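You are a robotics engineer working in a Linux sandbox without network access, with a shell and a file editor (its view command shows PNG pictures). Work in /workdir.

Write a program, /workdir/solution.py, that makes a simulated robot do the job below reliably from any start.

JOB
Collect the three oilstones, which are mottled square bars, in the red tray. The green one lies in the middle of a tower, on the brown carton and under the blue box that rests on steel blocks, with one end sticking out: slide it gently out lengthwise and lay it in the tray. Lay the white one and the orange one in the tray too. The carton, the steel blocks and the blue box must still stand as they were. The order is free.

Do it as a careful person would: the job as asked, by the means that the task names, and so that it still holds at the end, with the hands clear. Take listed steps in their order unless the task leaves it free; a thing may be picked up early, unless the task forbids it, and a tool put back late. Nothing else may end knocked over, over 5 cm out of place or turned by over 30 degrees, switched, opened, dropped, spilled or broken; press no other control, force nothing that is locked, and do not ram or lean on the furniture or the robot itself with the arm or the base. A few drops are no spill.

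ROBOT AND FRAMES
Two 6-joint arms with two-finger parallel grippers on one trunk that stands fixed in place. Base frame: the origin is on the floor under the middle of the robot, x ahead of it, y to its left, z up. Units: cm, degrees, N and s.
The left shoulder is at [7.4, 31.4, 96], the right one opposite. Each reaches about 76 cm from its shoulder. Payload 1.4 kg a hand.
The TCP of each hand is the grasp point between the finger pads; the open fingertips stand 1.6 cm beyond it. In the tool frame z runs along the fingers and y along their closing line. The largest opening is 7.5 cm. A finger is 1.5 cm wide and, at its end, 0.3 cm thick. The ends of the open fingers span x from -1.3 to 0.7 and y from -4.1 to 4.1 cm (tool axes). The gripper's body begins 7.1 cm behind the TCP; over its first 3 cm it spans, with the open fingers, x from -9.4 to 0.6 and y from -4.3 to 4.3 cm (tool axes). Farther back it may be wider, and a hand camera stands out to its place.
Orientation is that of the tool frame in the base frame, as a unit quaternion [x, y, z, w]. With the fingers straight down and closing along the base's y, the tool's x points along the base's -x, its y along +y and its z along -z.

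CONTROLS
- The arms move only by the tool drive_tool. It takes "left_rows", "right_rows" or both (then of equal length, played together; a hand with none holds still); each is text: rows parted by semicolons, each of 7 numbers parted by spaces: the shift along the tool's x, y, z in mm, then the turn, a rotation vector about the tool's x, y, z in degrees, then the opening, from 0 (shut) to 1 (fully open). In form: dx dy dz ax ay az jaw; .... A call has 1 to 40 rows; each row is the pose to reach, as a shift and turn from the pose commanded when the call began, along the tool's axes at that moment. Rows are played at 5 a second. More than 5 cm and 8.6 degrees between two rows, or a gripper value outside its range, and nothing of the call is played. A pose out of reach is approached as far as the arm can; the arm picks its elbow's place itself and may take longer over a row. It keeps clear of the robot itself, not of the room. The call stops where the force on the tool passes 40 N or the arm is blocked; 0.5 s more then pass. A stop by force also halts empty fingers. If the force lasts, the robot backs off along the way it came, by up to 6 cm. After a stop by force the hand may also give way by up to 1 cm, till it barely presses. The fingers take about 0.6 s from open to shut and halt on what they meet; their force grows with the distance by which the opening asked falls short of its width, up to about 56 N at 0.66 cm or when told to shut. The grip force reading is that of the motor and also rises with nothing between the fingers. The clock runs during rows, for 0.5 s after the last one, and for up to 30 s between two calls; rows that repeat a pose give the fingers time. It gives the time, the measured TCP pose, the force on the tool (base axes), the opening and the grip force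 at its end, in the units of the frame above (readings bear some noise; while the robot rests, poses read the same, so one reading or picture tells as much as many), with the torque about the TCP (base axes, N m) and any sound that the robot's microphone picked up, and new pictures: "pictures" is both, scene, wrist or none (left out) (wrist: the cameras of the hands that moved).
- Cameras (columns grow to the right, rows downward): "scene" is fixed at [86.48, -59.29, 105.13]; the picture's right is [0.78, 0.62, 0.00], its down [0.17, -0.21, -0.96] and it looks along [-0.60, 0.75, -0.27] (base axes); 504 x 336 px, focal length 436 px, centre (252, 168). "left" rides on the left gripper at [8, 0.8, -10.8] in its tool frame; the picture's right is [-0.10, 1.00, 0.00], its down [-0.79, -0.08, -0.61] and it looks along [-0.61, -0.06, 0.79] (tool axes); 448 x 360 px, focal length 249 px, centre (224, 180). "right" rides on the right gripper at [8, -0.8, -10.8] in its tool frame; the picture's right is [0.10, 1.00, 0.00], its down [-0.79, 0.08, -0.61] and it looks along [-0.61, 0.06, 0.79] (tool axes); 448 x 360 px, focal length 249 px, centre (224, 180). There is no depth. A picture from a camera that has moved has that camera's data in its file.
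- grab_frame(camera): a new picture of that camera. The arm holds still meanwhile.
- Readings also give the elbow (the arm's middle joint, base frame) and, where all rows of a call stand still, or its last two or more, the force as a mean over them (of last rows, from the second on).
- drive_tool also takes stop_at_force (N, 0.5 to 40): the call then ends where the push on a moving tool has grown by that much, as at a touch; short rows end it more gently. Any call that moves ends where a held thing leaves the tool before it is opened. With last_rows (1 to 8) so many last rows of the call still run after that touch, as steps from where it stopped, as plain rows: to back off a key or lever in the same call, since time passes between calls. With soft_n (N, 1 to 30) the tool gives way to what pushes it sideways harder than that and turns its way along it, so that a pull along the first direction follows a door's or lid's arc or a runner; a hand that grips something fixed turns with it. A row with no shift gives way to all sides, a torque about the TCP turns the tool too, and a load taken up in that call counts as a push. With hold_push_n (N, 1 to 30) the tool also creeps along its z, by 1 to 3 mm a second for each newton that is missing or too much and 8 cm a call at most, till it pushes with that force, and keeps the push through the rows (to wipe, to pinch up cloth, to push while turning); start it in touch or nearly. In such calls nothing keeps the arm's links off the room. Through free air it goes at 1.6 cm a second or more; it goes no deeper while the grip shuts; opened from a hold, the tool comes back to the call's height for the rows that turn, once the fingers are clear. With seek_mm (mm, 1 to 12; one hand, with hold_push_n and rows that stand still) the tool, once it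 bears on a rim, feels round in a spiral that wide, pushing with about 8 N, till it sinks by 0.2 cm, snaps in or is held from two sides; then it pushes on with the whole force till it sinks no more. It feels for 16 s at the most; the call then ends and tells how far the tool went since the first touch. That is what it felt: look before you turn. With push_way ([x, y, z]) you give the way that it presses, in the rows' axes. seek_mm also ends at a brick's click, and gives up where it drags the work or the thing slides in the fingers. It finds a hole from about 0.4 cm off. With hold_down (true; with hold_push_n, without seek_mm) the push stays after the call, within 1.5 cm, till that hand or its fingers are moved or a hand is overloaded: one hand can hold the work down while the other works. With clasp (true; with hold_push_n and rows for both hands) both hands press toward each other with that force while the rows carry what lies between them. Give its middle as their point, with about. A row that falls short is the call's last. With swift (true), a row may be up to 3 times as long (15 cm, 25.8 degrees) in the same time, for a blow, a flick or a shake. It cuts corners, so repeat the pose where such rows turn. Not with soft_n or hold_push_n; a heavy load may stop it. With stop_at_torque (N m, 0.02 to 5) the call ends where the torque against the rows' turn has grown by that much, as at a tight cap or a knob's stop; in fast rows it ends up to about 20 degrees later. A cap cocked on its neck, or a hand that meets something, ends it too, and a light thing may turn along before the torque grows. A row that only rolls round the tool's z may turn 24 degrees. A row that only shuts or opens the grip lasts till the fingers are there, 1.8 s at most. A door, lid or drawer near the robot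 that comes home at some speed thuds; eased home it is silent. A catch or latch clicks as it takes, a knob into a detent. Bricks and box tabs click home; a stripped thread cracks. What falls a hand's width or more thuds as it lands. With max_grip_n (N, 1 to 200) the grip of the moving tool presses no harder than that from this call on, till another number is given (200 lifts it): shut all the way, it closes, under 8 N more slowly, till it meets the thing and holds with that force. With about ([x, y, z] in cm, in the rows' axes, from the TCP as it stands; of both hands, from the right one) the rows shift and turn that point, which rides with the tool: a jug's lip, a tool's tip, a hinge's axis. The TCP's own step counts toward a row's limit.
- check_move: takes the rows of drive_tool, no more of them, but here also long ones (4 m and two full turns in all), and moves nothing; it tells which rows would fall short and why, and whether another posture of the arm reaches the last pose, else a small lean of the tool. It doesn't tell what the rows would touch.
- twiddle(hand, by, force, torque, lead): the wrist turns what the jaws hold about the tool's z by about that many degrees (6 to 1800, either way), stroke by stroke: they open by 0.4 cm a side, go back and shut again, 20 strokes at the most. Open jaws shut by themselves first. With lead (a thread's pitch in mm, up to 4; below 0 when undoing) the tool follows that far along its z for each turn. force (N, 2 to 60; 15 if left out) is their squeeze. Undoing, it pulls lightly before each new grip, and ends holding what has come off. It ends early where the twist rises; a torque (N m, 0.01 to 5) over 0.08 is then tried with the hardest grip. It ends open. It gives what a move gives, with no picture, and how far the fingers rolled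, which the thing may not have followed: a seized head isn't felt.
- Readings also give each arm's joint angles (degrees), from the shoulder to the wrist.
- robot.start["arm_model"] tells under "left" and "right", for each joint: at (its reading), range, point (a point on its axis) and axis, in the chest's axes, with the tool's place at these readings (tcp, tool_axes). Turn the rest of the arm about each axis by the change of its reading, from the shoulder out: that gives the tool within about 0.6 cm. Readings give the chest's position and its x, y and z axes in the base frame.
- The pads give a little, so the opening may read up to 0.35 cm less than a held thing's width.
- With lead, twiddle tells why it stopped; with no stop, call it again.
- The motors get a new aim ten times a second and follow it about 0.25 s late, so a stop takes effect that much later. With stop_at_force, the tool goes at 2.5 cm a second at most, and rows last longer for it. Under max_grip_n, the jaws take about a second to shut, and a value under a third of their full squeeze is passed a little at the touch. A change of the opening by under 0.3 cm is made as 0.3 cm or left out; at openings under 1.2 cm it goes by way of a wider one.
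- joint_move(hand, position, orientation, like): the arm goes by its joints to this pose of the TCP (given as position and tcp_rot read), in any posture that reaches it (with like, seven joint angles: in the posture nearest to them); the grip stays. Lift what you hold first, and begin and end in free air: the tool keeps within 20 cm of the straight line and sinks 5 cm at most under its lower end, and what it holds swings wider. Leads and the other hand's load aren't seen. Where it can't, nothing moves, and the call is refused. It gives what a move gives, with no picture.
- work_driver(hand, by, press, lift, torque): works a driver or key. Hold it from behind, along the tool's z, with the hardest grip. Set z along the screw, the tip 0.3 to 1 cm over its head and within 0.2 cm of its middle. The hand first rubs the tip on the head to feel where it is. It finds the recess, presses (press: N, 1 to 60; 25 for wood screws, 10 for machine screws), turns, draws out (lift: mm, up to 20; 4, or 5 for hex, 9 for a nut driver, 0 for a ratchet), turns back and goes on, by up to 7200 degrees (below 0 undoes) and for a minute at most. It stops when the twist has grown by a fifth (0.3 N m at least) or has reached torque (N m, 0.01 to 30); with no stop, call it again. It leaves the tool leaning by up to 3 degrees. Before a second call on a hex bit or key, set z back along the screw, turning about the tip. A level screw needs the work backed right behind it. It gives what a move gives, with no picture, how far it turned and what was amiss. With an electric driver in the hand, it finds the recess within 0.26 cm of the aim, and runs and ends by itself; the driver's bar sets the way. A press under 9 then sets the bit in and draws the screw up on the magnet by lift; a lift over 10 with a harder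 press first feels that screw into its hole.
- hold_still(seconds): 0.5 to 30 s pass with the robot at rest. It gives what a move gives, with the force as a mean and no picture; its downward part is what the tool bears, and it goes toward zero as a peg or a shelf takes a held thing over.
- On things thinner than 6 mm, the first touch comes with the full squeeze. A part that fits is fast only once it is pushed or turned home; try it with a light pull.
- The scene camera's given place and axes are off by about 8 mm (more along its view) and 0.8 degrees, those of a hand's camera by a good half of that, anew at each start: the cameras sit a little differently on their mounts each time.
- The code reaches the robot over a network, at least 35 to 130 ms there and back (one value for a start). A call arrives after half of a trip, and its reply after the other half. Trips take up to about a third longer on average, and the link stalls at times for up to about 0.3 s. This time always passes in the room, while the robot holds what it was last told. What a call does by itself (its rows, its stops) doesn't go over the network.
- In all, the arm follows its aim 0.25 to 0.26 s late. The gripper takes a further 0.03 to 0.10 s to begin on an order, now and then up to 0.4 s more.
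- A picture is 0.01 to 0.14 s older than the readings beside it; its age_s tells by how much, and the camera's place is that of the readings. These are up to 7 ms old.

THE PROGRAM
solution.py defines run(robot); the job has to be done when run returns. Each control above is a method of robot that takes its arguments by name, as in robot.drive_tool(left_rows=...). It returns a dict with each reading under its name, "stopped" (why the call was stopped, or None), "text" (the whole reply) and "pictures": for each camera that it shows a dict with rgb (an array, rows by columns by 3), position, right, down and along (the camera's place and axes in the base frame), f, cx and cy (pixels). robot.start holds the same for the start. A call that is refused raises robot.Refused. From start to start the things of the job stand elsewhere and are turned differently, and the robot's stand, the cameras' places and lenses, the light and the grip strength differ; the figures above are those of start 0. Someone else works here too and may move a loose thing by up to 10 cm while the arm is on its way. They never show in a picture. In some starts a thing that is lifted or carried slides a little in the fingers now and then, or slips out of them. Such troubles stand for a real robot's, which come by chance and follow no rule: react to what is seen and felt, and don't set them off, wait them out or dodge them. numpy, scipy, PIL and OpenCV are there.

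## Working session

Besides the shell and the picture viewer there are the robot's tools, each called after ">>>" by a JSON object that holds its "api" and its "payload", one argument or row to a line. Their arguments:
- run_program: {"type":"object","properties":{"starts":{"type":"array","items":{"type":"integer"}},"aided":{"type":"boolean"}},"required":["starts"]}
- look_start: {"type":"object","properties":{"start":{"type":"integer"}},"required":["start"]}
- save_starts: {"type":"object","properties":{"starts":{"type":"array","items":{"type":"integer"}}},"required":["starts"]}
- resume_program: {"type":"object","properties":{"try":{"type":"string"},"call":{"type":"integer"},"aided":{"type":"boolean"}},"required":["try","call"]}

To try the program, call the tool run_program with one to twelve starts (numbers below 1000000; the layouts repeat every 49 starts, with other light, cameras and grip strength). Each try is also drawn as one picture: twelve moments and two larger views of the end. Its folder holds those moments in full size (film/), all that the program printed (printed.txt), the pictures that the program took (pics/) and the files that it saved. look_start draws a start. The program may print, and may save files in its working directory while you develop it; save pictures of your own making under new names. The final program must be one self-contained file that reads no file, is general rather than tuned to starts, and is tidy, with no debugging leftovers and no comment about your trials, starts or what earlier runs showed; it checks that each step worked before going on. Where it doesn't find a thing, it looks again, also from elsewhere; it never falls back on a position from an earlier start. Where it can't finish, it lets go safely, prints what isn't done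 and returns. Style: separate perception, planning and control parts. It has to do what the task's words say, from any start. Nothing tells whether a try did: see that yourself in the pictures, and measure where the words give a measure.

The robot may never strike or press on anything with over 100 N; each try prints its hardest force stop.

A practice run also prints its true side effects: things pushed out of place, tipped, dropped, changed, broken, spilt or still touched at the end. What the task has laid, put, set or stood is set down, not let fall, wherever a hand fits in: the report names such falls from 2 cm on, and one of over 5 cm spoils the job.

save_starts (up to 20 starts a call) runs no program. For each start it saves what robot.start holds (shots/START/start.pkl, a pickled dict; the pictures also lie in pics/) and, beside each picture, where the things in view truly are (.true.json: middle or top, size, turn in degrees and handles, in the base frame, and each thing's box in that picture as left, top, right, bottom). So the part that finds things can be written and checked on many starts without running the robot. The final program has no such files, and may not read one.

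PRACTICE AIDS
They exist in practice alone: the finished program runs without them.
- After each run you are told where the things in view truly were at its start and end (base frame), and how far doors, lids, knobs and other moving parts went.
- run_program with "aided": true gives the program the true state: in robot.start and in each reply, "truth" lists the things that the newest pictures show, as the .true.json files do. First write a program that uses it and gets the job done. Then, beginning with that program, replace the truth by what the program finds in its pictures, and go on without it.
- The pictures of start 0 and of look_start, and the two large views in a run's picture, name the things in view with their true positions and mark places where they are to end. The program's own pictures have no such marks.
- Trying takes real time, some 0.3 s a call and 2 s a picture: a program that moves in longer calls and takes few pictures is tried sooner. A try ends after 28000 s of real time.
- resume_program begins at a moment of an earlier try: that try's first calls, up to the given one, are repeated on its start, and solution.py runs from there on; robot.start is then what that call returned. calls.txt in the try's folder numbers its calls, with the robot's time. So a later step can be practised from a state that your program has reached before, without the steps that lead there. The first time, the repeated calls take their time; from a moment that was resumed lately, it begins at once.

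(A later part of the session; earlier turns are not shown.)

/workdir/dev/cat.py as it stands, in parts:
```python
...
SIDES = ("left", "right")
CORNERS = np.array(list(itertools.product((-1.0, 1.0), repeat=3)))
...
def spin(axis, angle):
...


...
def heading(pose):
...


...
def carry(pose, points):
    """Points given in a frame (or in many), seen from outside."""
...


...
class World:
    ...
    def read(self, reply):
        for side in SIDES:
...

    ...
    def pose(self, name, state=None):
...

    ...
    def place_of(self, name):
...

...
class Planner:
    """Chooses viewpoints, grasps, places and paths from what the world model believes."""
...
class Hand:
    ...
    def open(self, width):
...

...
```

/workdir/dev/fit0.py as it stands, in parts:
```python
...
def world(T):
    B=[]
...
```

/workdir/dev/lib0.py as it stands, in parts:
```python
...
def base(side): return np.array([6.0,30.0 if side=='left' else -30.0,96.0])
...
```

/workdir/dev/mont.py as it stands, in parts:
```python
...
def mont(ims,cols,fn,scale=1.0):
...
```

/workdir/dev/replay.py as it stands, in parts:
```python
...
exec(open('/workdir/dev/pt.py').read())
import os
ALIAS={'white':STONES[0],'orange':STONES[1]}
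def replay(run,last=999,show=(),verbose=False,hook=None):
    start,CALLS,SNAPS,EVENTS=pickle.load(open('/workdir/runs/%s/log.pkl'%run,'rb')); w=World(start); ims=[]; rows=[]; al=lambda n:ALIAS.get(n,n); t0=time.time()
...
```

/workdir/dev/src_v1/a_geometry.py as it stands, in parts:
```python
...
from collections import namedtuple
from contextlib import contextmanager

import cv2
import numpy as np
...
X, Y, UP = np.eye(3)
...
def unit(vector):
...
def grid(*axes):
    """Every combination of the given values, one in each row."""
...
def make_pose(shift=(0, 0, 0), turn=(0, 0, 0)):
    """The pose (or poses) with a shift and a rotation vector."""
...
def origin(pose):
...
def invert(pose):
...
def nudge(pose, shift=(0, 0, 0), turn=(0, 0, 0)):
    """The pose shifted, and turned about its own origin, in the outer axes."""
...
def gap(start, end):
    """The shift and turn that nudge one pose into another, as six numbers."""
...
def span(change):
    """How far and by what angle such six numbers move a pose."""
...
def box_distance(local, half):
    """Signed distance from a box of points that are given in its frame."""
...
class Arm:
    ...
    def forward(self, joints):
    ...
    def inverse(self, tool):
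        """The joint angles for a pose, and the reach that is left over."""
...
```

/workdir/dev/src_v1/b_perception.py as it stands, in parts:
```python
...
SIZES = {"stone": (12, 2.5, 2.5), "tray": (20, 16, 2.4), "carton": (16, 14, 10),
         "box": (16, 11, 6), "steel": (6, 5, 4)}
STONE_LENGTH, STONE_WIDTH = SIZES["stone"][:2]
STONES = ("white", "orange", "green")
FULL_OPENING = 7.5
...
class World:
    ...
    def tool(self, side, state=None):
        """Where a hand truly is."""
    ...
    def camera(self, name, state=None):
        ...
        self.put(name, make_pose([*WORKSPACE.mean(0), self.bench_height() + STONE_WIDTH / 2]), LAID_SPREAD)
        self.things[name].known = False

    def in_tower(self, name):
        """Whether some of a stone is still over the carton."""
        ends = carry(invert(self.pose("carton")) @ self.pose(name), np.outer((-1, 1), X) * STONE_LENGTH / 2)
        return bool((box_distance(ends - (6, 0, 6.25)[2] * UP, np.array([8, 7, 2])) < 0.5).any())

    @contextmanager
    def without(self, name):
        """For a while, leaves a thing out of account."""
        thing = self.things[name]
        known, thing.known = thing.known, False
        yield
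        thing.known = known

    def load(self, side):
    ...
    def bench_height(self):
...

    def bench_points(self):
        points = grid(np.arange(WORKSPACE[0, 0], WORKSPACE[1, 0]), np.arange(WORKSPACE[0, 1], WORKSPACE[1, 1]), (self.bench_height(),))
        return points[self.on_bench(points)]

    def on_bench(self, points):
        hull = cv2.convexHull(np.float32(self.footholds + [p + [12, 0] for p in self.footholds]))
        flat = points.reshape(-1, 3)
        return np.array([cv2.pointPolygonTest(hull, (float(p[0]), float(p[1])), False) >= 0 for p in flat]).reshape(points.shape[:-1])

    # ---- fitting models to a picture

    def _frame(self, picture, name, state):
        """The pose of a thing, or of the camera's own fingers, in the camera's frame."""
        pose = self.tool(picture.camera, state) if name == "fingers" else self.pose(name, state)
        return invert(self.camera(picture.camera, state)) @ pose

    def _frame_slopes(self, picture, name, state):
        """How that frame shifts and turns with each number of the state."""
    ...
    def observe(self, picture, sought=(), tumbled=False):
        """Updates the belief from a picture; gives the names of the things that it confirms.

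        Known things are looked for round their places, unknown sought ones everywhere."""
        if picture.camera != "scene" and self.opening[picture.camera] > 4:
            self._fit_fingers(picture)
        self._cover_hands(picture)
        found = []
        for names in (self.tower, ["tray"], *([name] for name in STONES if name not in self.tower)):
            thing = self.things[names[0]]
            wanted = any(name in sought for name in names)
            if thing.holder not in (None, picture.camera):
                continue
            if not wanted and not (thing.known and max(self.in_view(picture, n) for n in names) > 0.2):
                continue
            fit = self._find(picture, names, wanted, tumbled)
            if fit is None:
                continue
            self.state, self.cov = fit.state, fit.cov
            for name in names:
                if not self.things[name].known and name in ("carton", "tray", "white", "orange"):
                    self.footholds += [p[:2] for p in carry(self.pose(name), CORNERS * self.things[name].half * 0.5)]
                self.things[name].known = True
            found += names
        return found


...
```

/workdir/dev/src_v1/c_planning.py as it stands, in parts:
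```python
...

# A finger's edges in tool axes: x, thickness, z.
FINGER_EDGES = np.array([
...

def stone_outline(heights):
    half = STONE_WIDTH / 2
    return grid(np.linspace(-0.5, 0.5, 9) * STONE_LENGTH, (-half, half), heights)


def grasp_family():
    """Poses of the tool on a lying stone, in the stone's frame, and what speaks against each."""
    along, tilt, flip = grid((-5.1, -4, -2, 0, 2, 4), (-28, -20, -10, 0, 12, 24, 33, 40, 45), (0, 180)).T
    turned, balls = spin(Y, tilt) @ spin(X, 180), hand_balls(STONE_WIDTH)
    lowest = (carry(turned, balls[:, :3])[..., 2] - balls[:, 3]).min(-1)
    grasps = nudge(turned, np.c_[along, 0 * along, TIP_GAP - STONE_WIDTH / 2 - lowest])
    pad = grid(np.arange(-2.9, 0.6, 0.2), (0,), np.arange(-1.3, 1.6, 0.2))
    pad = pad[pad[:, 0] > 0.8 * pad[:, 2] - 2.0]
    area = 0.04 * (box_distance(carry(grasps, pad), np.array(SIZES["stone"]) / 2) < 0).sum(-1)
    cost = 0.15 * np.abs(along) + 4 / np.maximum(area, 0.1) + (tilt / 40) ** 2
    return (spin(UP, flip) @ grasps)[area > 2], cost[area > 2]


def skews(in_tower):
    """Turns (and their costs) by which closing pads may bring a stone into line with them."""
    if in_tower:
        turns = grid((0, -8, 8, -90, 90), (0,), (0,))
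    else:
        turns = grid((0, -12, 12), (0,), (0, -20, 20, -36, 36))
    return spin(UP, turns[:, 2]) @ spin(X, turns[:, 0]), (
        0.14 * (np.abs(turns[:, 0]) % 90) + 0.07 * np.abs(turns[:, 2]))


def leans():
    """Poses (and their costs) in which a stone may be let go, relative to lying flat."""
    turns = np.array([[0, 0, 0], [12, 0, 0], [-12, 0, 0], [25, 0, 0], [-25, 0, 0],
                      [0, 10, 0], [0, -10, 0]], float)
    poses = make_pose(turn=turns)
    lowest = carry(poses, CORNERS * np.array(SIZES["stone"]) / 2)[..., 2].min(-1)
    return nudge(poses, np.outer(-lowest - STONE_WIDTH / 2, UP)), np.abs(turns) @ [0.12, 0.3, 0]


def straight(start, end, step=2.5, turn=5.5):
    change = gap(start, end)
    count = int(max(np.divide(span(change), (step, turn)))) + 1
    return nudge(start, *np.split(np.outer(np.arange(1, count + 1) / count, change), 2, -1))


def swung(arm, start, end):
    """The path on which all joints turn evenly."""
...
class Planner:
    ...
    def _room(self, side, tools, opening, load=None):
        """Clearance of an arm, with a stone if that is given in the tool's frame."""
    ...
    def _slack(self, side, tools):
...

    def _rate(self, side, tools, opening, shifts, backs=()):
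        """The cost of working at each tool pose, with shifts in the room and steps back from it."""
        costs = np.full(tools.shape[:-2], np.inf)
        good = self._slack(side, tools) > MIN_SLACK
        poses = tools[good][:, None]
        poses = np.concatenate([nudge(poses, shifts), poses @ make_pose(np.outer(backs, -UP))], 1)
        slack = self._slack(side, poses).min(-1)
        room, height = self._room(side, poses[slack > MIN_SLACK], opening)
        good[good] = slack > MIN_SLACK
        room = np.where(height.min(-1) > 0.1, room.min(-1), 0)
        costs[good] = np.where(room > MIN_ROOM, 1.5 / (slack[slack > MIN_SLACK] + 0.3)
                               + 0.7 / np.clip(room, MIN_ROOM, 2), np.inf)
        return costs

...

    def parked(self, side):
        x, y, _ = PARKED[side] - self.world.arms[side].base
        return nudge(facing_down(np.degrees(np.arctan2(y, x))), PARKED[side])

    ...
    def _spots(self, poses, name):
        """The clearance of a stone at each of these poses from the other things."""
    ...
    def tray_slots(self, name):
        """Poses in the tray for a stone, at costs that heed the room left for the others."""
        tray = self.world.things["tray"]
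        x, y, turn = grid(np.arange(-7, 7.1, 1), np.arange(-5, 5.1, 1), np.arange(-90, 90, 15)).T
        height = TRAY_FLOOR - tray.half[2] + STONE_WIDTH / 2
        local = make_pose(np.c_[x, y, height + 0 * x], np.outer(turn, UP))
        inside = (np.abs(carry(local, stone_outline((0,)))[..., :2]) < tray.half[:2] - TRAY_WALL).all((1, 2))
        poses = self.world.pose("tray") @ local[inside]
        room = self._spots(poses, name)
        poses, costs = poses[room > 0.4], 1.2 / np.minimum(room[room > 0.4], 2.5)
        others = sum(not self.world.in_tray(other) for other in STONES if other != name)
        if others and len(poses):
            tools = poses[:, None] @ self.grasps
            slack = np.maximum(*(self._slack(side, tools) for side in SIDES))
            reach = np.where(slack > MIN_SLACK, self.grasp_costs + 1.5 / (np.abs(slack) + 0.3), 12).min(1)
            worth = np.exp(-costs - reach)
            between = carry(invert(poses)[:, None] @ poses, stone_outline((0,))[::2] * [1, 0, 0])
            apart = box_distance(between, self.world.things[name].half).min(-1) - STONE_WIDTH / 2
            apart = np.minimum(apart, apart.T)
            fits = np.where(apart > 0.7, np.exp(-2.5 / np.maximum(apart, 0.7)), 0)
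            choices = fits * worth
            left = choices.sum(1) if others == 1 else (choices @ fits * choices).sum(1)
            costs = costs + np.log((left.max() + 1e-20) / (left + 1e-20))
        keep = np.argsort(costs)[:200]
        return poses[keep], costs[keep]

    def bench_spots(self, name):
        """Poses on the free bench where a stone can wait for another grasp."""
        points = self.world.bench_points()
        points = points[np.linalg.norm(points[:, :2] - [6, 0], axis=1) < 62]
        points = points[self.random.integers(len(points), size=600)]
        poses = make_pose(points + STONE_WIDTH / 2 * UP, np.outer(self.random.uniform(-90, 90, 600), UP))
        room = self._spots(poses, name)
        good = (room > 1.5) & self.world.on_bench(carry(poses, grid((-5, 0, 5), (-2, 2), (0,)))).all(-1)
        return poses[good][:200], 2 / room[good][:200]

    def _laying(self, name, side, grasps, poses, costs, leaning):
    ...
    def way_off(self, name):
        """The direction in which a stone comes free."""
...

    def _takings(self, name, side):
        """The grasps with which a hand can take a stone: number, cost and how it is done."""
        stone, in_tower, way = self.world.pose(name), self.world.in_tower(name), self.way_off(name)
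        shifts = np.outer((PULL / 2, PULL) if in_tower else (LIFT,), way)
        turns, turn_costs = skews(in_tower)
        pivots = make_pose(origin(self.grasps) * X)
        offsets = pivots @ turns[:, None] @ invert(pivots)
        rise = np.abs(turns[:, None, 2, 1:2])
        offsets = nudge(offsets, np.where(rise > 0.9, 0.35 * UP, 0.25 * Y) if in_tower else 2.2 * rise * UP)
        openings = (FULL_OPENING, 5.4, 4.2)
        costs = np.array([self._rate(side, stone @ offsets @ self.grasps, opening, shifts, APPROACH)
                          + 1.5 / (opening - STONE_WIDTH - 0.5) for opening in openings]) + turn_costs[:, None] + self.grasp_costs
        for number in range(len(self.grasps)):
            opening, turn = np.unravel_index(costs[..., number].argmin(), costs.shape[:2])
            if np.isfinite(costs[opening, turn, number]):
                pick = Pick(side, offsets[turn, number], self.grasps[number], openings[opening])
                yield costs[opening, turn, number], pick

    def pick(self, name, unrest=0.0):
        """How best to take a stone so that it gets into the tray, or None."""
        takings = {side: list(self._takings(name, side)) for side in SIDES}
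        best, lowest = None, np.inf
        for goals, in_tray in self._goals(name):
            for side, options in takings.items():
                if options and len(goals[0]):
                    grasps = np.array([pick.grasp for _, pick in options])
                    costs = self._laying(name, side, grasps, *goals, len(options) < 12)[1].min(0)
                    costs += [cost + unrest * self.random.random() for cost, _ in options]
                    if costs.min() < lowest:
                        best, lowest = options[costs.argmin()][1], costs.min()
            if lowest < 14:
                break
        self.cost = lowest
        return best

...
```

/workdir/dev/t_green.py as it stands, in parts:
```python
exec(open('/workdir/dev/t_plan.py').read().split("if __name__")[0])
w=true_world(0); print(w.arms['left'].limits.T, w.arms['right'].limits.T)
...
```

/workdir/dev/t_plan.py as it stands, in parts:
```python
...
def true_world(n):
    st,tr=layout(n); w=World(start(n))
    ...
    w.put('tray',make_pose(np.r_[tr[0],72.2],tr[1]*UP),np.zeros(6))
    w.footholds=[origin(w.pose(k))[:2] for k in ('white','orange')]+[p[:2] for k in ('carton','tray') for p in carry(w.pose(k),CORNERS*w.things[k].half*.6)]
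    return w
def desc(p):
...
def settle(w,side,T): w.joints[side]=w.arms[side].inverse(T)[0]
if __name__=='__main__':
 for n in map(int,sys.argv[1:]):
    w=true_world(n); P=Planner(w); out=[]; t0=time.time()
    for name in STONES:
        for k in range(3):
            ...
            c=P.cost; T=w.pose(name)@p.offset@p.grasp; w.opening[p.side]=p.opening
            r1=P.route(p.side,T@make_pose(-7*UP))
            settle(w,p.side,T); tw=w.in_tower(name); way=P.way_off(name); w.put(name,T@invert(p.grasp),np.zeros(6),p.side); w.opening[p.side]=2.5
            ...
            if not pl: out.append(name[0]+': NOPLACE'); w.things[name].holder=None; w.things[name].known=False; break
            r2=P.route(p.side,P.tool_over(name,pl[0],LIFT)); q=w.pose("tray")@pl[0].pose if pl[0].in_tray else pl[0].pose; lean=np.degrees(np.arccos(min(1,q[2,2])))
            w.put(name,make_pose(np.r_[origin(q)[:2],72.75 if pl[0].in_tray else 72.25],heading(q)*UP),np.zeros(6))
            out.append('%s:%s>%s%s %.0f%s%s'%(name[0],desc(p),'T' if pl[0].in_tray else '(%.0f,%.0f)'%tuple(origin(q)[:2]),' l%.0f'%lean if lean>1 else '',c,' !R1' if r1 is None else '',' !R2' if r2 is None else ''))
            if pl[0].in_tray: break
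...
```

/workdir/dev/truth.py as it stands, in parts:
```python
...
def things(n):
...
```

View /workdir/dev/v.png

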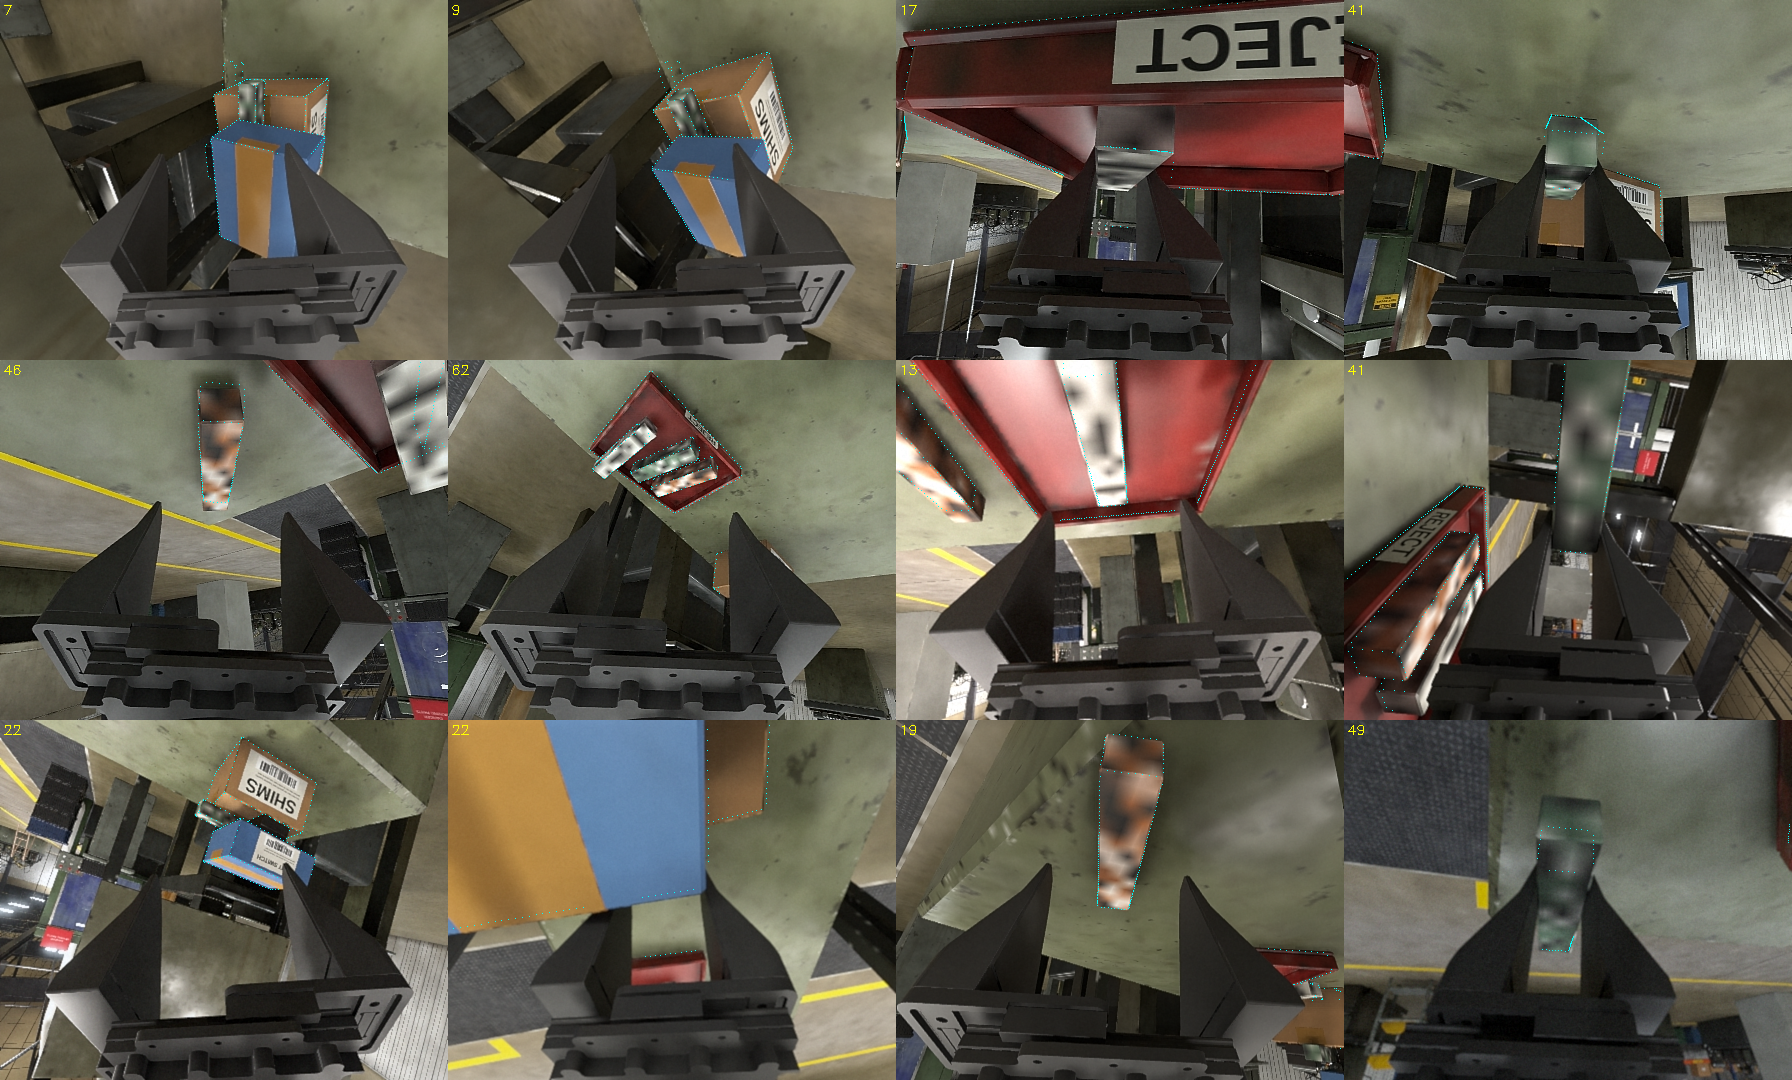

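```bash
cd /workdir; cat dev/feas.py | head -30; export OMP_NUM_THREADS=1 OPENBLAS_NUM_THREADS=1; cat > dev/t_lay.py <<'E'
exec(open('/workdir/dev/t_plan.py').read().split("if __name__")[0])
ims=[]
for n in map(int,sys.argv[1:]):
    w=true_world(n); im=np.full((330,440,3),255,np.uint8); f=lambda p:np.c_[220-p[:,1]*4,330-(p[:,0]-5)*4].astype(np.int32)
    for k,c in (('carton',(160,110,60)),('green',(0,160,0)),('box',(0,0,255)),('tray',(220,0,0)),('white',(120,120,120)),('orange',(255,140,0))):
        cv2.polylines(im,[cv2.convexHull(f(carry(w.pose(k),CORNERS*w.things[k].half)))],True,c,2)
    for sd in SIDES:
        b=f(w.arms[sd].base[None])[0]; cv2.circle(im,tuple(map(int,b)),4,(0,0,0),-1)
        for r in (50,60,70): cv2.circle(im,tuple(map(int,b)),r*4,(200,200,200),1)
    cv2.putText(im,str(n),(5,20),0,.7,(0,0,0),2); cv2.rectangle(im,(0,0),(439,329),(0,0,0),1); ims.append(im)
mont(ims,4,'/workdir/dev/v.png')
print(w.arms['left'].limits.T)
E
python3 dev/t_lay.py 7 10 13 14 15 22 26 30 31 34 44 12
```

```text
import sys; sys.path.insert(0,'/workdir/dev')
from lib0 import *; from truth import *
def layout(n):
    T=things(n)
    st=sorted([t for t in T if t['name']=='oilstone'],key=lambda t:(-round(t['centre'][2]),-t['centre'][1]))
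    tr=[t for t in T if t['name']=='reject tray'][0]
    return [(np.array(t['centre'][:2]),t['yaw']) for t in st],(np.array((tr.get('centre') or tr.get('top'))[:2]),tr['yaw'])
def ok(side,p,R,m=0.7,jm=4):
    q,mm=ik(side,p,R); return (mm>m)&((q>LIM[:,0]+jm)&(q<LIM[:,1]-jm)).all(-1)
def tool(a,n,th,sg):
    c,s=np.cos(np.radians(th)),np.sin(np.radians(th))
    return frame(a*c-n*s,sg*(a*s+n*c))
def rng(v): return '%d-%d'%(min(v),max(v)) if v else '-'
if __name__=='__main__':
  rows=[]
  for n in range(49):
    st,tr=layout(n); g=np.r_[st[0][0],82.25]; a=np.array([0,1.,0])
    out=[]
    for side,rho,sg in [('left',0,1),('left',15,1),('left',30,1),('left',0,-1),('left',15,-1),('left',90,1),('left',90,-1),('right',0,-1),('right',15,-1),('right',90,1),('right',90,-1)]:
        nn=np.array([-np.sin(np.radians(rho)),0,np.cos(np.radians(rho))])
        good=[]
        for th in range(20,111,5):
            R=tool(a,nn,th,sg); p=g-a*4.8+nn*0.5
            if ok(side,np.array([p-a*d for d in (0,3,6,9)]),R).all(): good.append(th)
        out.append('%s%d%s:%-7s'%(side[0].upper(),rho,'A' if sg>0 else 'B',rng(good)))
    rows.append((g[0],'%2d (%2.0f,%2.0f) '%(n,g[0],g[1])+' '.join(out)))
  for r in sorted(rows): print(r[1])
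[[-148.  -88.    2.  -88.    2. -118.]
 [ 173.  118.  175.   88.  178.  118.]]
```

View /workdir/dev/v.png

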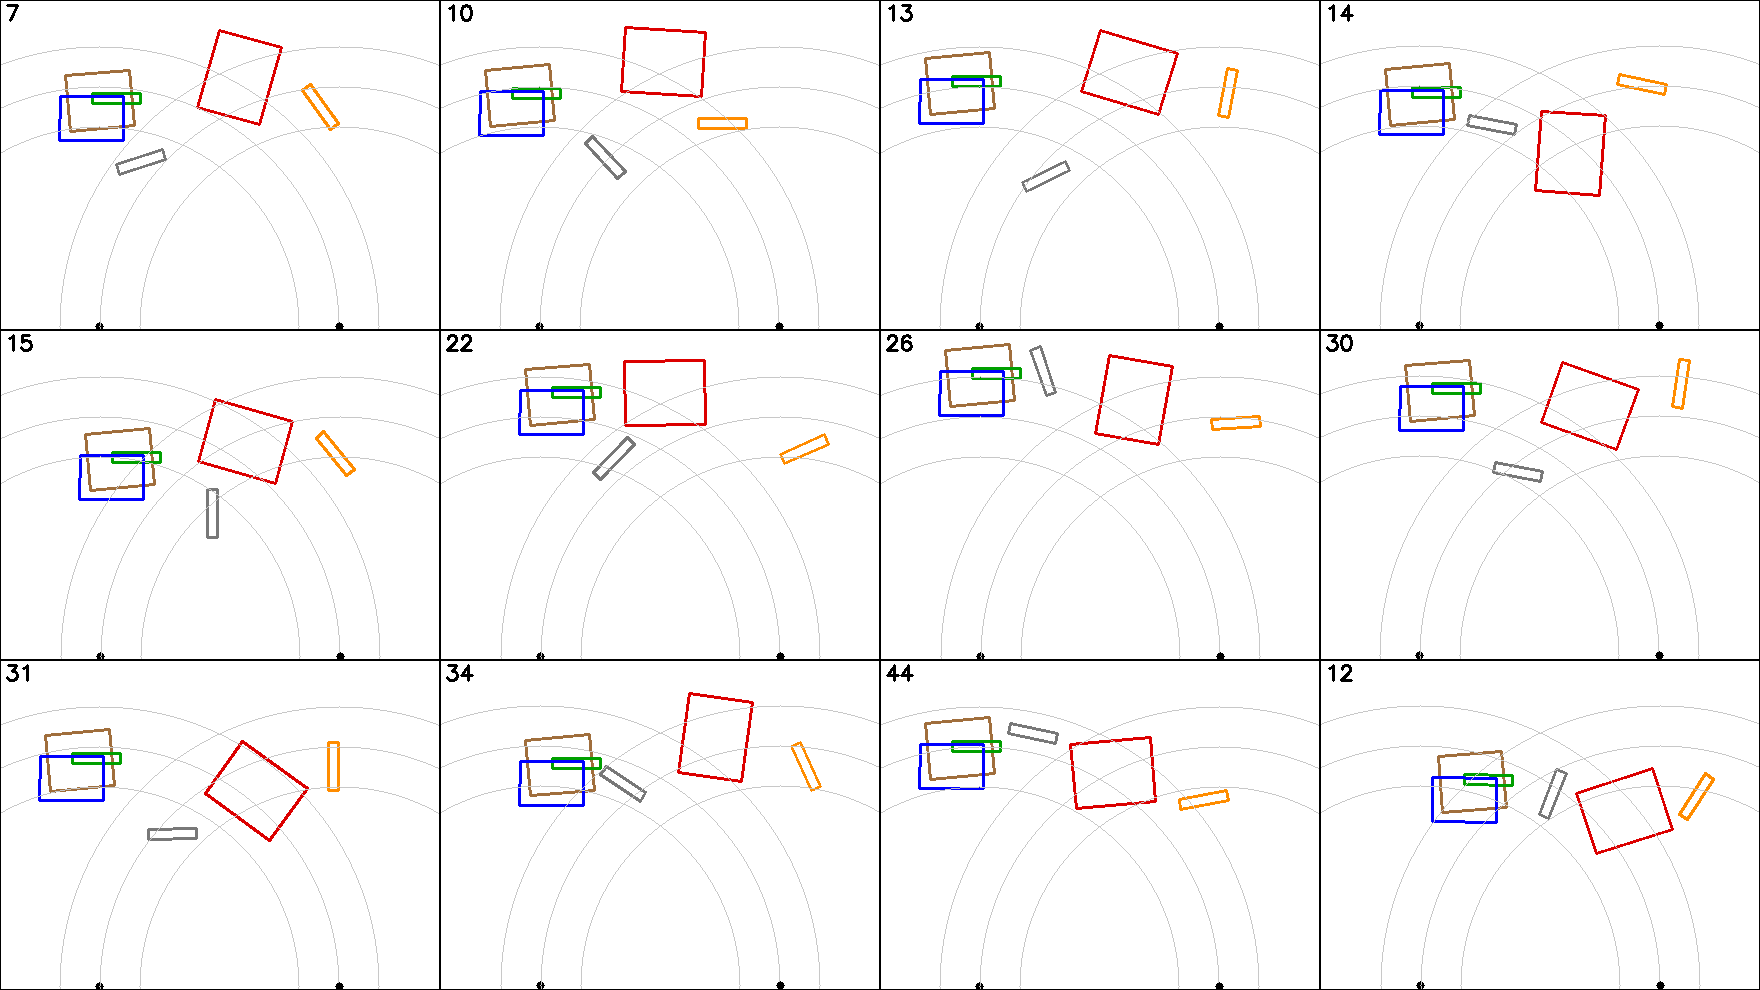

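```bash
cd /workdir
python3 - <<'E'
import re
p='/workdir/src/c_planning.py'; s=open(p).read()
a=s.index("# A finger's edges in tool axes"); b=s.index("def stone_outline")
s=s[:a]+'''# A finger in slices along the tool's z: z, x of its slanted edge, thickness there and at its flat side.
FINGER_SLICES = ((1.5, -0.8, 0.3, 0.3), (0.7, -1.5, 0.3, 0.4), (-0.3, -2.3, 0.3, 0.55),
                 (-1.3, -3.1, 0.3, 0.8), (-2.3, -4.0, 0.4, 1.2), (-3.4, -5.0, 0.6, 1.65),
                 (-4.6, -6.9, 1.0, 2.1), (-5.9, -9.4, 2.0, 2.3))
FINGER_FLAT = 0.65
# Balls (x, y, z, radius) that stand for the gripper's rail, its body and its camera.
BODY_BALLS = np.vstack([grid((-8.2, -5.7, -3.1, -0.6), (-3.1, 0, 3.1), (-8.4,), (1.8,)),
                        grid((-4.4,), (0,), (-11, -14.5, -18), (3.4,)),
                        [[8.7, 0, -11.7, 2.0], [5.5, 0, -11.5, 1.5], [2.5, 0, -11.5, 1.5]]])
ROBOT_BEAM = (make_pose([2, 0, 80]), np.array([14.0, 50.0, 11.0]))
PARKED = {"left": (24, 45, 99), "right": (24, -45, 99)}
GAZE = unit(np.array([-0.34, 0.0, 0.94]))

TIP_GAP = 0.5           # of the fingertips above what the stone lies on
RELEASE_OPENING = 3.3
APPROACH = (7, 3, 0)    # distances from a grasp at which the hand stops to look
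LIFT = 5.5              # of a carried stone above its place
PULL = 9.4              # the least by which the green stone is drawn out; more where the arm reaches
MIN_SLACK, MIN_ROOM, PATH_ROOM = 0.45, 0.2, 2.6
REGRASP_COST = 5.0

# How a stone is taken: the pose that it will have between the pads, relative to how it lies,
# the tool's pose relative to that, and the direction from which the hand comes.
Pick = namedtuple("Pick", "side offset grasp opening back")
Place = namedtuple("Place", "pose in_tray")    # a pose in the tray's frame or in the room


@lru_cache
def hand_balls(opening):
    """Balls that stand for a hand; they grow with the doubt far from the fingertips."""
    finger = []
    for z, edge, thin, thick in FINGER_SLICES:
        count = round((FINGER_FLAT - edge) / (1.1 + 0.4 * thick)) + 1
        ends = [[x, (opening + t) / 2, z, 0.6 * t]
                for x, t in ((FINGER_FLAT - 0.4 * thick, thick), (edge + 0.5 * thin, thin))]
        finger.append(np.linspace(*ends, count))
    balls = np.vstack([*finger, np.vstack(finger) * [1, -1, 1, 1], BODY_BALLS])
    balls[:, 3] += 0.04 * np.maximum(np.hypot(balls[:, 0], balls[:, 2]) - 3, 0)
    return balls


'''+s[b:]
s=s.replace("grid((-5.1, -4, -2, 0, 2, 4), (-28, -20, -10, 0, 12, 24, 33, 40, 45), (0, 180)).T","grid((-5.1, -4, -2, 0, 2, 4), (-26, -18, -10, -4, 3, 12, 24, 33, 39, 44), (0, 180)).T")
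s=s.replace("(0, -20, 20, -36, 36))","(0, -16, 16, -30, 30, -42, 42))")
a=s.index("def leans"); b=s.index("def straight")
s=s[:a]+'''def leans():
    """Poses (and their costs) in which a stone may be let go, relative to lying flat."""
    ways = np.vstack([grid((0, -12, 12, -25, 25), (0,), (0,)), grid((0,), (-9, 9), (0,)),
                      grid((0, -15, 15), (0,), (0.9,))])
    poses = make_pose(turn=ways * (1 - UP))
    lowest = carry(poses, CORNERS * np.array(SIZES["stone"]) / 2)[..., 2].min(-1)
    return nudge(poses, np.outer(ways[:, 2] - lowest - STONE_WIDTH / 2, UP)), np.abs(ways) @ [0.12, 0.3, 3]


'''+s[b:]
a=s.index("    def _rate("); b=s.index("    def parked(")
s=s[:a]+'''    def _rate(self, side, tools, opening, shifts):
        """The cost of working at each tool pose and, shifted in the room, round it."""
        costs = np.full(tools.shape[:-2], np.inf)
        good = self._slack(side, tools) > MIN_SLACK
        poses = nudge(tools[good][:, None], np.broadcast_to(shifts, good.shape + shifts.shape[-2:])[good])
        slack = self._slack(side, poses).min(-1)
        room, height = self._room(side, poses[slack > MIN_SLACK], opening)
        good[good] = slack > MIN_SLACK
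        room = np.where(height.min(-1) > 0.1, room.min(-1), 0)
        costs[good] = np.where(room > MIN_ROOM, reach_cost(slack[slack > MIN_SLACK])
                               + 1 / np.clip(room, MIN_ROOM, 2), np.inf)
        return costs

    # ---- paths and viewpoints

    def _shortfall(self, side, path, load):
        """By how much a path lacks room; near its ends it needs no more than they have."""
        joints = self.world.arms[side].inverse(path)[0]
        if self._slack(side, path[1:]).min() < 0.1 or np.abs(np.diff(joints, axis=0)).max() > 14:
            return np.inf
        room = np.minimum(*self._room(side, path, self.world.opening[side], load))
        if room.min() < min(room[0], room[-1], 1.3) - 0.3:
            return np.inf
        gone = np.r_[0, np.cumsum(np.max(np.multiply(span(gap(path[:-1], path[1:])), [[1], [0.15]]), 0))]
        needed = np.minimum(room[0] + 0.4 * gone, room[-1] + 0.4 * (gone[-1] - gone)) - 0.3
        astray = load is not None and not self.world.on_bench(origin(path @ load)).all()
        return (np.minimum(needed, PATH_ROOM) - room).max() + 0.6 * astray

    def _paths(self, side, start, goal):
        """Paths between two poses, the most direct first."""
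        arm = self.world.arms[side]
        yield straight(start, goal)
        yield swung(arm, start, goal)
        for rise in (3, 7, 12):
            high = [nudge(pose, rise * UP) for pose in (start, goal)]
            if self._slack(side, np.array(high)).min() > MIN_SLACK:
                yield np.vstack([straight(start, high[0]), swung(arm, *high), straight(high[1], goal)])
        first, last = arm.inverse(start)[0], arm.inverse(goal)[0]
        shares, scatter = self.random.random((2, 400, 1))
        vias = first + (last - first) * shares + self.random.normal(size=(400, 6)) * 35 * scatter
        detours = np.linalg.norm(vias - first, axis=1) + np.linalg.norm(vias - last, axis=1)
        vias = arm.forward(vias[np.argsort(detours)])
        for via in vias[self._slack(side, vias) > MIN_SLACK]:
            yield np.vstack([swung(arm, start, via), swung(arm, via, goal)])

    def route(self, side, goal):
        """A clear path from the hand to a pose, as direct as can be, or None."""
        start, load = self.world.tool(side), self.world.load(side)
        best, lowest = None, np.inf
        for number, path in enumerate(self._paths(side, start, goal)):
            shortfall = self._shortfall(side, np.vstack([start[None], path]), load)
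            if shortfall < lowest - 0.1:
                best, lowest = path, shortfall
            if lowest < 0.05 + number / 200:
                break
        return best

'''+s[b:]
s=s.replace('''def straight(''','''def reach_cost(slack):
    return 2.5 / (np.abs(slack) + 0.3)


def straight(''')
s=s.replace("self.grasp_costs + 1.5 / (np.abs(slack) + 0.3), 12)","self.grasp_costs + reach_cost(slack), 12)")
a=s.index("    def _takings("); b=s.index("    def pick(")
s=s[:a]+'''    def _takings(self, name, side):
        """The grasps with which a hand can take a stone, each with its cost."""
        stone, in_tower, way = self.world.pose(name), self.world.in_tower(name), self.way_off(name)
        turns, turn_costs = skews(in_tower)
        pivots = make_pose(origin(self.grasps) * X)
        offsets = pivots @ turns[:, None] @ invert(pivots)
        rise = np.abs(turns[:, None, 2, 1:2])
        offsets = nudge(offsets, np.where(rise > 0.9, 0.35 * UP, 0.25 * Y) if in_tower else 2.2 * rise * UP)
        tools = stone @ offsets @ self.grasps
        onward = np.outer((0, PULL / 2, PULL) if in_tower else (0, LIFT), way)
        backs = [unit(share * way - (1 - share) * tools[..., :3, 2]) for share in (0, 0.5, 1)]
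        openings = (FULL_OPENING, 5.6, 4.4)
        costs = np.zeros((len(openings), len(backs)) + tools.shape[:2])
        for k, opening in enumerate(openings):
            costs[k] = self._rate(side, tools, opening, onward) + 2 / (opening - STONE_WIDTH - 0.5)
            good = np.isfinite(costs[k, 0])
            for m, back in enumerate(backs):
                shifts = back[good][:, None] * np.array([1.5, *APPROACH[:-1]])[:, None]
                costs[k, m][good] += 0.4 * self._rate(side, tools[good], opening, shifts) + 0.5 * m
        costs += turn_costs[:, None] + self.grasp_costs
        for number, grasp in enumerate(self.grasps):
            k, m, turn = np.unravel_index(costs[..., number].argmin(), costs.shape[:3])
            if np.isfinite(costs[k, m, turn, number]):
                pick = Pick(side, offsets[turn, number], grasp, openings[k], backs[m][turn, number])
                yield costs[k, m, turn, number], pick

'''+s[b:]
s=s.replace("if lowest < 14:","if lowest < 17:")
open(p,'w').write(s)
p='/workdir/src/a_geometry.py'; s=open(p).read()
s=s.replace("from contextlib import contextmanager\n","from contextlib import contextmanager\nfrom functools import lru_cache\n"); open(p,'w').write(s)
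p='/workdir/src/b_perception.py'; s=open(p).read()
a=s.index("    def bench_points("); b=s.index("    # ---- fitting models")
s=s[:a]+'''    def bench_area(self):
        """Corners of a rectangle that is surely bench, since things were found standing round it."""
        return np.min(self.footholds, 0), np.max(self.footholds, 0)

    def on_bench(self, points):
        low, high = self.bench_area()
        return ((points[..., :2] >= low) & (points[..., :2] <= high)).all(-1)

'''+s[b:]
a=s.index("    def in_tower("); b=s.index("    @contextmanager")
s=s[:a]+'''    def in_tower(self, name):
        """Whether some of a stone is still under the box, or all but."""
        ends = carry(invert(self.pose("box")) @ self.pose(name), np.outer((-1, 1), X) * STONE_LENGTH / 2)
        return bool((box_distance(ends + 5.75 * UP, self.things["box"].half * (1 - UP) + 2 * UP) < 0.7).any())

'''+s[b:]
s=s.replace("self.things[name].half * 0.5)]","self.things[name].half * 0.8)]")
open(p,'w').write(s)
p='/workdir/src/c_planning.py'; s=open(p).read()
s=s.replace('''        points = self.world.bench_points()
        points = points[np.linalg.norm(points[:, :2] - [6, 0], axis=1) < 62]
        points = points[self.random.integers(len(points), size=600)]
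        poses = make_pose(points + STONE_WIDTH / 2 * UP, np.outer(self.random.uniform(-90, 90, 600), UP))
        room = self._spots(poses, name)
        good = (room > 1.5) & self.world.on_bench(carry(poses, grid((-5, 0, 5), (-2, 2), (0,)))).all(-1)
        return poses[good][:200], 2 / room[good][:200]
''','''        points = self.random.uniform(*self.world.bench_area(), (3000, 2))
        points = points[np.linalg.norm(points - [6, 0], axis=1) < 66]
        points = np.c_[points, np.full(len(points), self.world.bench_height() + STONE_WIDTH / 2)]
        poses = make_pose(points, np.outer(self.random.uniform(-90, 90, len(points)), UP))
        room = self._spots(poses, name)
        good = (room > 1.5) & self.world.on_bench(carry(poses, grid((-3, 3), (-1, 1), (0,)))).all(-1)
        return poses[good][:300], 2 / room[good][:300]
''')
open(p,'w').write(s)
p='/workdir/dev/t_plan.py'; s=open(p).read()
s=s.replace("w.footholds=[origin(w.pose(k))[:2] for k in ('white','orange')]+[p[:2] for k in ('carton','tray') for p in carry(w.pose(k),CORNERS*w.things[k].half*.6)]","w.footholds=[p[:2] for k in ('carton','tray','white','orange') for p in carry(w.pose(k),CORNERS*w.things[k].half*.8)]")
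s=s.replace("T@make_pose(-7*UP))","nudge(T,7*p.back))").replace("for name in STONES:","for name in ORDER:").replace("if __name__=='__main__':","import os\nORDER={'g':('green','white','orange'),'w':STONES}[os.environ.get('O','w')]\nif __name__=='__main__':")
s=s.replace("lean=np.degrees","dz=origin(q)[2]-(72.75 if pl[0].in_tray else 72.25); lean=np.degrees").replace("' l%.0f'%lean if lean>1 else ''","(' l%.0f'%lean if lean>1 else '')+(' d%.1f'%dz if dz>.7 else '')")
open(p,'w').write(s)
E
cat > dev/plan_all.sh <<'E'
#!/bin/bash
cd /workdir; export OMP_NUM_THREADS=1 OPENBLAS_NUM_THREADS=1
L="$@"; [ -z "$L" ] && L=$(seq 0 48); A=$(echo $L | tr ' ' '\n' | awk 'NR%2'); B=$(echo $L | tr ' ' '\n' | awk 'NR%2==0')
python3 dev/t_plan.py $A > /tmp/pa.txt 2>&1 & python3 dev/t_plan.py $B > /tmp/pb.txt 2>&1; wait; cat /tmp/pa.txt /tmp/pb.txt | sort -n > /tmp/plan.txt
E
chmod +x dev/plan_all.sh; time dev/plan_all.sh 7 10 13 14 15 22 26 30 31 34 44 12; cat /tmp/plan.txt
```

```text
7 ok  11s w:L s4 t44 o6>T 9 | o:R s0 t33>(47,-9) 19 | o:L s4 t44>T l12 10 | g:L s-5 t-10 r-90>(48,10) 24 | g:R s4 t39>T l12 9
10 ok  12s w:L s0 t3>(47,12) 25 | w:R s4 t44>T l9 d0.9 17 | o:L s4 t44 r-12 g16>T l9 d0.9 16 | g:L s-5 t-10 r-90>(50,22) 46 | g:R s4 t44>T l12 12
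12 ok  8s w:R s-0 t33>T 6 | o:R s0 t12>T 6 | g:L s-5 t-10 r-90>(46,-3) 20 | g:R s-0 t12>T 6
13 ok  9s w:R s4 t44 r-12 g42>T l12 19 | o:R s4 t44>T 8 | g:L s-5 t-10 r-90>(44,21) 21 | g:R s4 t44>T 8
14 ok  8s w:L s-2 t39 g30>T 10 | o:R s-4 t33 r12 g42>T 13 | g:L s-5 t-10 r-90>(44,12) 21 | g:R s-0 t33>T 7
15 ok  9s w:R s-0 t39>T 7 | o:R s0 t33>T 8 | g:R s-5 t-10 r-90>(39,-10) 20 | g:L s-0 t44>T 6
22 BAD 15s w:R s4 t44 r-12 g42>T l9 d0.9 24 | o:R s0 t24>(53,-27) 40 | o:R s0 t-4>(53,-24) 39 | o:R s0 t-10>(53,-24) 39 | g:L s-5 t-10 r-90>(55,16) 45 | g:L s0 t-26>(53,27) 39 | g:L s0 t-26>(53,26) 39
26 BAD 1s w: NONE | o:R s4 t44 g30>T l12 14 | g: NONE
30 BAD 2s w:R s4 t44>T l25 15 | o:R s4 t44>T 8 | g: NONE
31 ok  12s w:R s0 t39>T 6 | o:R s-0 t24>(47,-26) 17 | o:R s0 t12>T 8 | g:L s-5 t-10 r-90>(45,9) 30 | g:R s4 t24>T 7
34 ok  8s w:L s4 t-18 g-16 o6>(55,5) l12 25 | w:R s2 t44>T 8 | o:R s0 t24>(54,-33) 18 | o:R s4 t33>T 9 | g:R s-5 t-10 r-90>(55,-34) 22 | g:R s4 t39>T 9
44 BAD 5s w: NONE | o:R s-0 t33>T 7 | g:L s-5 t-10 r-90>T l15 d1.2 20
real	0m54.782s
user	1m36.620s
sys	0m2.437s
```

```bash
cd /workdir; export OMP_NUM_THREADS=1 OPENBLAS_NUM_THREADS=1; python3 dev/t_green.py 26 30 22 44 2>&1 | cut -c1-330; python3 - <<'E'
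exec(open('/workdir/dev/t_plan.py').read().split("if __name__")[0])
R=[]
for n in range(49):
    w=true_world(n); d=lambda k,s:np.linalg.norm((w.place_of(k)-w.arms[s].base)[:2])
    R.append((n,d('green','left'),min(d('white',s) for s in SIDES),min(d('orange',s) for s in SIDES),min(d('tray',s) for s in SIDES)))
R=np.array(R)
for c,k in enumerate(('green','white','orange','tray')): print(k,' '.join('%d:%.0f'%(r[0],r[c+1]) for r in R[np.argsort(-R[:,c+1])[:12]]))
P=Planner(w); print(sorted(set(desc(Pick('l',np.eye(4),g,7.5,0)) for g in P.grasps if 's-5' in desc(Pick('l',np.eye(4),g,7.5,0)))))
print(w.arms['left'].base,w.arms['right'].base,[true_world(n).arms['left'].base for n in (1,2,3,26,30)])
E
```

```text
[[-148.  -88.    2.  -88.    2. -118.]
 [ 173.  118.  175.   88.  178.  118.]] [[-148.  -88.    2.  -88.    2. -118.]
 [ 173.  118.  175.   88.  178.  118.]]
layout 26 [76.6  25.9  82.25]
  l -90 0 t0 s-6.0 sl3.8/0.9/-0.3 b4.4/0.8
layout 30 [72.8  20.9  82.25]
  l -90 0 t-10 s-5.1 sl4.1/0.2/-1.3 b4.8/0.9; t-5 s-5.5 sl5.0/1.2/-0.4 b4.0/0.8; t0 s-6.0 sl5.7/2.0/0.5 b3.4/0.8
layout 22 [71.8  20.9  82.25]
  l -90 0 t-10 s-5.1 sl5.0/1.0/-0.5 b4.3/0.9; t-5 s-5.5 sl5.9/2.0/0.4 b3.5/0.8; t0 s-6.0 sl6.6/2.8/1.3 b2.9/0.8
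layout 44 [65.9  30.9  82.25]
  l -90 0 t-30 s-5.6 sl5.3/5.3/3.9 b2.9/3.3; t-20 s-5.4 sl3.8/5.8/6.7 b0.9/2.2; t-15 s-5.3 sl3.1/5.0/5.8 b0.0/1.6; t-10 s-5.1 sl2.5/4.2/5.0 b-0.7/0.9; t-5 s-5.5 sl2.1/3.7/4.4 b-1.3/0.8; t0 s-6.0 sl1.8/3.3/4.0 b-1.8/0.8
green 26:71 30:67 22:66 28:65 8:62 13:61 44:60 14:59 10:58 7:57 31:57 9:56
white 26:73 44:64 28:63 43:57 47:56 23:56 12:55 34:55 36:54 14:53 5:53 25:53
orange 30:68 8:61 14:61 47:60 26:58 13:58 34:55 6:55 31:55 7:55 20:53 45:53
tray 10:72 22:72 26:68 13:67 45:67 7:67 30:65 34:64 9:64 8:63 17:61 19:60
['L s-5 t-10', 'L s-5 t-18', 'L s-5 t-26', 'L s-5 t-4', 'L s-5 t12', 'L s-5 t24', 'L s-5 t3', 'L s-5 t33', 'L s-5 t39', 'L s-5 t44']
[ 6.   29.99 96.01] [  6.   -30.01  96.01] [array([ 5.98, 30.  , 95.99]), array([ 5.99, 30.  , 96.01]), array([ 6.  , 29.99, 96.  ]), array([ 5.99, 30.  , 96.01]), array([ 6.01, 30.01, 96.01])]
```

```bash
cd /workdir; export OMP_NUM_THREADS=1 OPENBLAS_NUM_THREADS=1; python3 - <<'E'
p='/workdir/src/c_planning.py'; s=open(p).read()
s=s.replace('''grid((-8.2, -5.7, -3.1, -0.6), (-3.1, 0, 3.1), (-8.4,), (1.8,)),
''','''grid((-8.1, -5.8, -3.4, -1.1), (-3, 0, 3), (-8.5,), (1.7,)),
                        grid((0,), (-3.8, 3.8), (-7.6, -9.4), (0.6,)),
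''')
s=s.replace('''        ends = [[x, (opening + t) / 2, z, 0.6 * t]
                for x, t in ((FINGER_FLAT - 0.4 * thick, thick), (edge + 0.5 * thin, thin))]
        finger.append(np.linspace(*ends, count))
''','''        ends = [[x, (opening + t) / 2, z, 0.55 * t]
                for x, t in ((FINGER_FLAT - 0.55 * thick, thick), (edge + 0.5 * thin, thin))]
        finger.append(np.linspace(*ends, count))
        if thick > 1:
            finger.append([[FINGER_FLAT - 0.4, opening / 2 + thick - 0.3, z, 0.4]])
''')
open(p,'w').write(s)
E
python3 dev/t_green.py 26 30 2>&1 | cut -c1-330; python3 - <<'E'
exec(open('/workdir/dev/t_plan.py').read().split("if __name__")[0])
for n,name in ((26,'white'),(44,'white'),(28,'white'),(30,'orange')):
    w=true_world(n); P=Planner(w); S=w.pose(name); print(n,origin(S),heading(S),origin(w.pose('tray')))
    for side in SIDES:
        G=grid((-5.5,-5,-4,4,5,5.5),(0,12,24,33,39,44,48,52,56),(0,180),(0,-12,12,-20,20),(0,-16,16,-30,30,-42,42),(0.5,1.0))
        s,t,fl,r,g,tg=G.T; b=hand_balls(2.5); tu=spin(Y,t)@spin(X,180); tip=b[b[:,2]>0]
        low=(carry(tu,tip[:,:3])[...,2]-tip[:,3]).min(-1)
        T=S@spin(UP,fl)@make_pose(np.c_[s,0*s,2.2*np.abs(np.sin(np.radians(r)))])@spin(UP,g)@spin(X,r)@nudge(tu,np.c_[0*s,0*s,tg-1.25-low])
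        sl=P._slack(side,T); k=np.where(sl>-0.5)[0]
        if not len(k): continue
        room,h=P._room(side,T[k],7.5); ok=(room>0.2)&(h>0.1)
        for i in np.argsort(-(sl[k]-99*~ok))[:6]: print('  ',side,G[k[i]],'slack %.1f room %.1f h %.1f'%(sl[k[i]],room[i],h[i]))
E
```

```text
[[-148.  -88.    2.  -88.    2. -118.]
 [ 173.  118.  175.   88.  178.  118.]] [[-148.  -88.    2.  -88.    2. -118.]
 [ 173.  118.  175.   88.  178.  118.]]
layout 26 [76.6  25.9  82.25]
  l -90 0 t-5 s-5.1 sl3.2/0.3/-1.0 b4.9/0.5; t0 s-5.6 sl3.9/1.0/-0.2 b4.4/0.5
layout 30 [72.8  20.9  82.25]
  l -90 0 t-10 s-5.1 sl4.1/0.2/-1.3 b4.8/1.0; t-5 s-5.1 sl5.2/1.4/-0.2 b3.9/0.5; t0 s-5.6 sl5.9/2.2/0.7 b3.3/0.5
26 [77.2  14.2  72.25] -160.99999999998045 [70.  -8.5 72.2]
   left [  5.5  52.    0.  -20.  -42.    1. ] slack 2.0 room 1.0 h 0.4
   left [  5.5  52.    0.   12.  -16.    1. ] slack 1.9 room 1.1 h 0.6
   left [  5.5  52.    0.   12.  -16.    0.5] slack 1.8 room 1.1 h 0.2
   left [  5.5  52.    0.  -12.  -42.    1. ] slack 1.7 room 0.7 h 0.6
   left [  5.5  52.    0.  -12.  -42.    0.5] slack 1.7 room 0.4 h 0.2
   left [  5.  52.   0. -20. -42.   1.] slack 1.6 room 1.0 h 0.4
44 [69.1  16.8  72.25] 77.99999999992622 [59.3 -3.3 72.2]
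   left [ -5.5  52.    0.  -20.   42.    1. ] slack 5.4 room 0.3 h 0.4
   left [ -5.5  48.    0.  -20.   42.    1. ] slack 4.7 room 0.5 h 0.4
   left [ -5.  44.   0. -20.  42.   1.] slack 4.0 room 0.3 h 0.4
   left [ -5.5  44.    0.  -20.   42.    1. ] slack 4.0 room 0.6 h 0.4
   left [  5.5  48.  180.   20.  -42.    1. ] slack 3.7 room 0.4 h 0.4
   left [  4.  44. 180.  20. -42.   1.] slack 3.4 room 0.5 h 0.4
28 [67.   15.7  72.25] 5.999999999942496 [56.  -0.8 72.2]
   left [  5.5  52.  180.   20.    0.    1. ] slack 13.4 room 1.4 h 0.4
   left [  5.5  52.  180.  -20.  -42.    1. ] slack 13.4 room 0.7 h 0.4
   left [  5.  52. 180. -20. -42.   1.] slack 12.9 room 0.7 h 0.4
   left [  5.  52. 180.  20.   0.   1.] slack 12.9 room 1.6 h 0.4
   left [  5.5  52.  180.  -20.  -30.    1. ] slack 12.8 room 0.3 h 0.4
   left [  5.5  52.  180.  -12.  -42.    1. ] slack 12.6 room 0.7 h 0.6
   right [  5.5  56.  180.  -20.   16.    1. ] slack 0.3 room -1.0 h -0.0
   right [  5.5  56.  180.  -20.   16.    0.5] slack 0.2 room -0.9 h -0.5
   right [  5.5  56.  180.  -20.    0.    1. ] slack 0.0 room -0.3 h -0.0
   right [  5.5  56.  180.   20.   42.    1. ] slack -0.1 room 0.9 h -0.0
   right [  5.5  56.  180.  -20.    0.    0.5] slack -0.1 room -0.4 h -0.5
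   right [  5.  56. 180. -20.  16.   1.] slack -0.2 room -1.1 h -0.0
30 [ 74.1  -35.3   72.25] -7.999999999942333 [ 68.5 -12.4  72.2]
   right [  5.5  52.  180.   20.   30.    1. ] slack 8.1 room 1.5 h 0.4
   right [  5.5  52.  180.  -20.  -16.    1. ] slack 8.1 room 2.0 h 0.4
   right [  5.5  52.  180.  -20.  -30.    1. ] slack 7.9 room 1.5 h 0.4
   right [  5.5  52.  180.   20.   16.    1. ] slack 7.7 room 2.0 h 0.4
   right [  5.5  52.  180.   20.   42.    1. ] slack 7.7 room 1.0 h 0.4
   right [  5.  52. 180.  20.  30.   1.] slack 7.6 room 1.5 h 0.4
```

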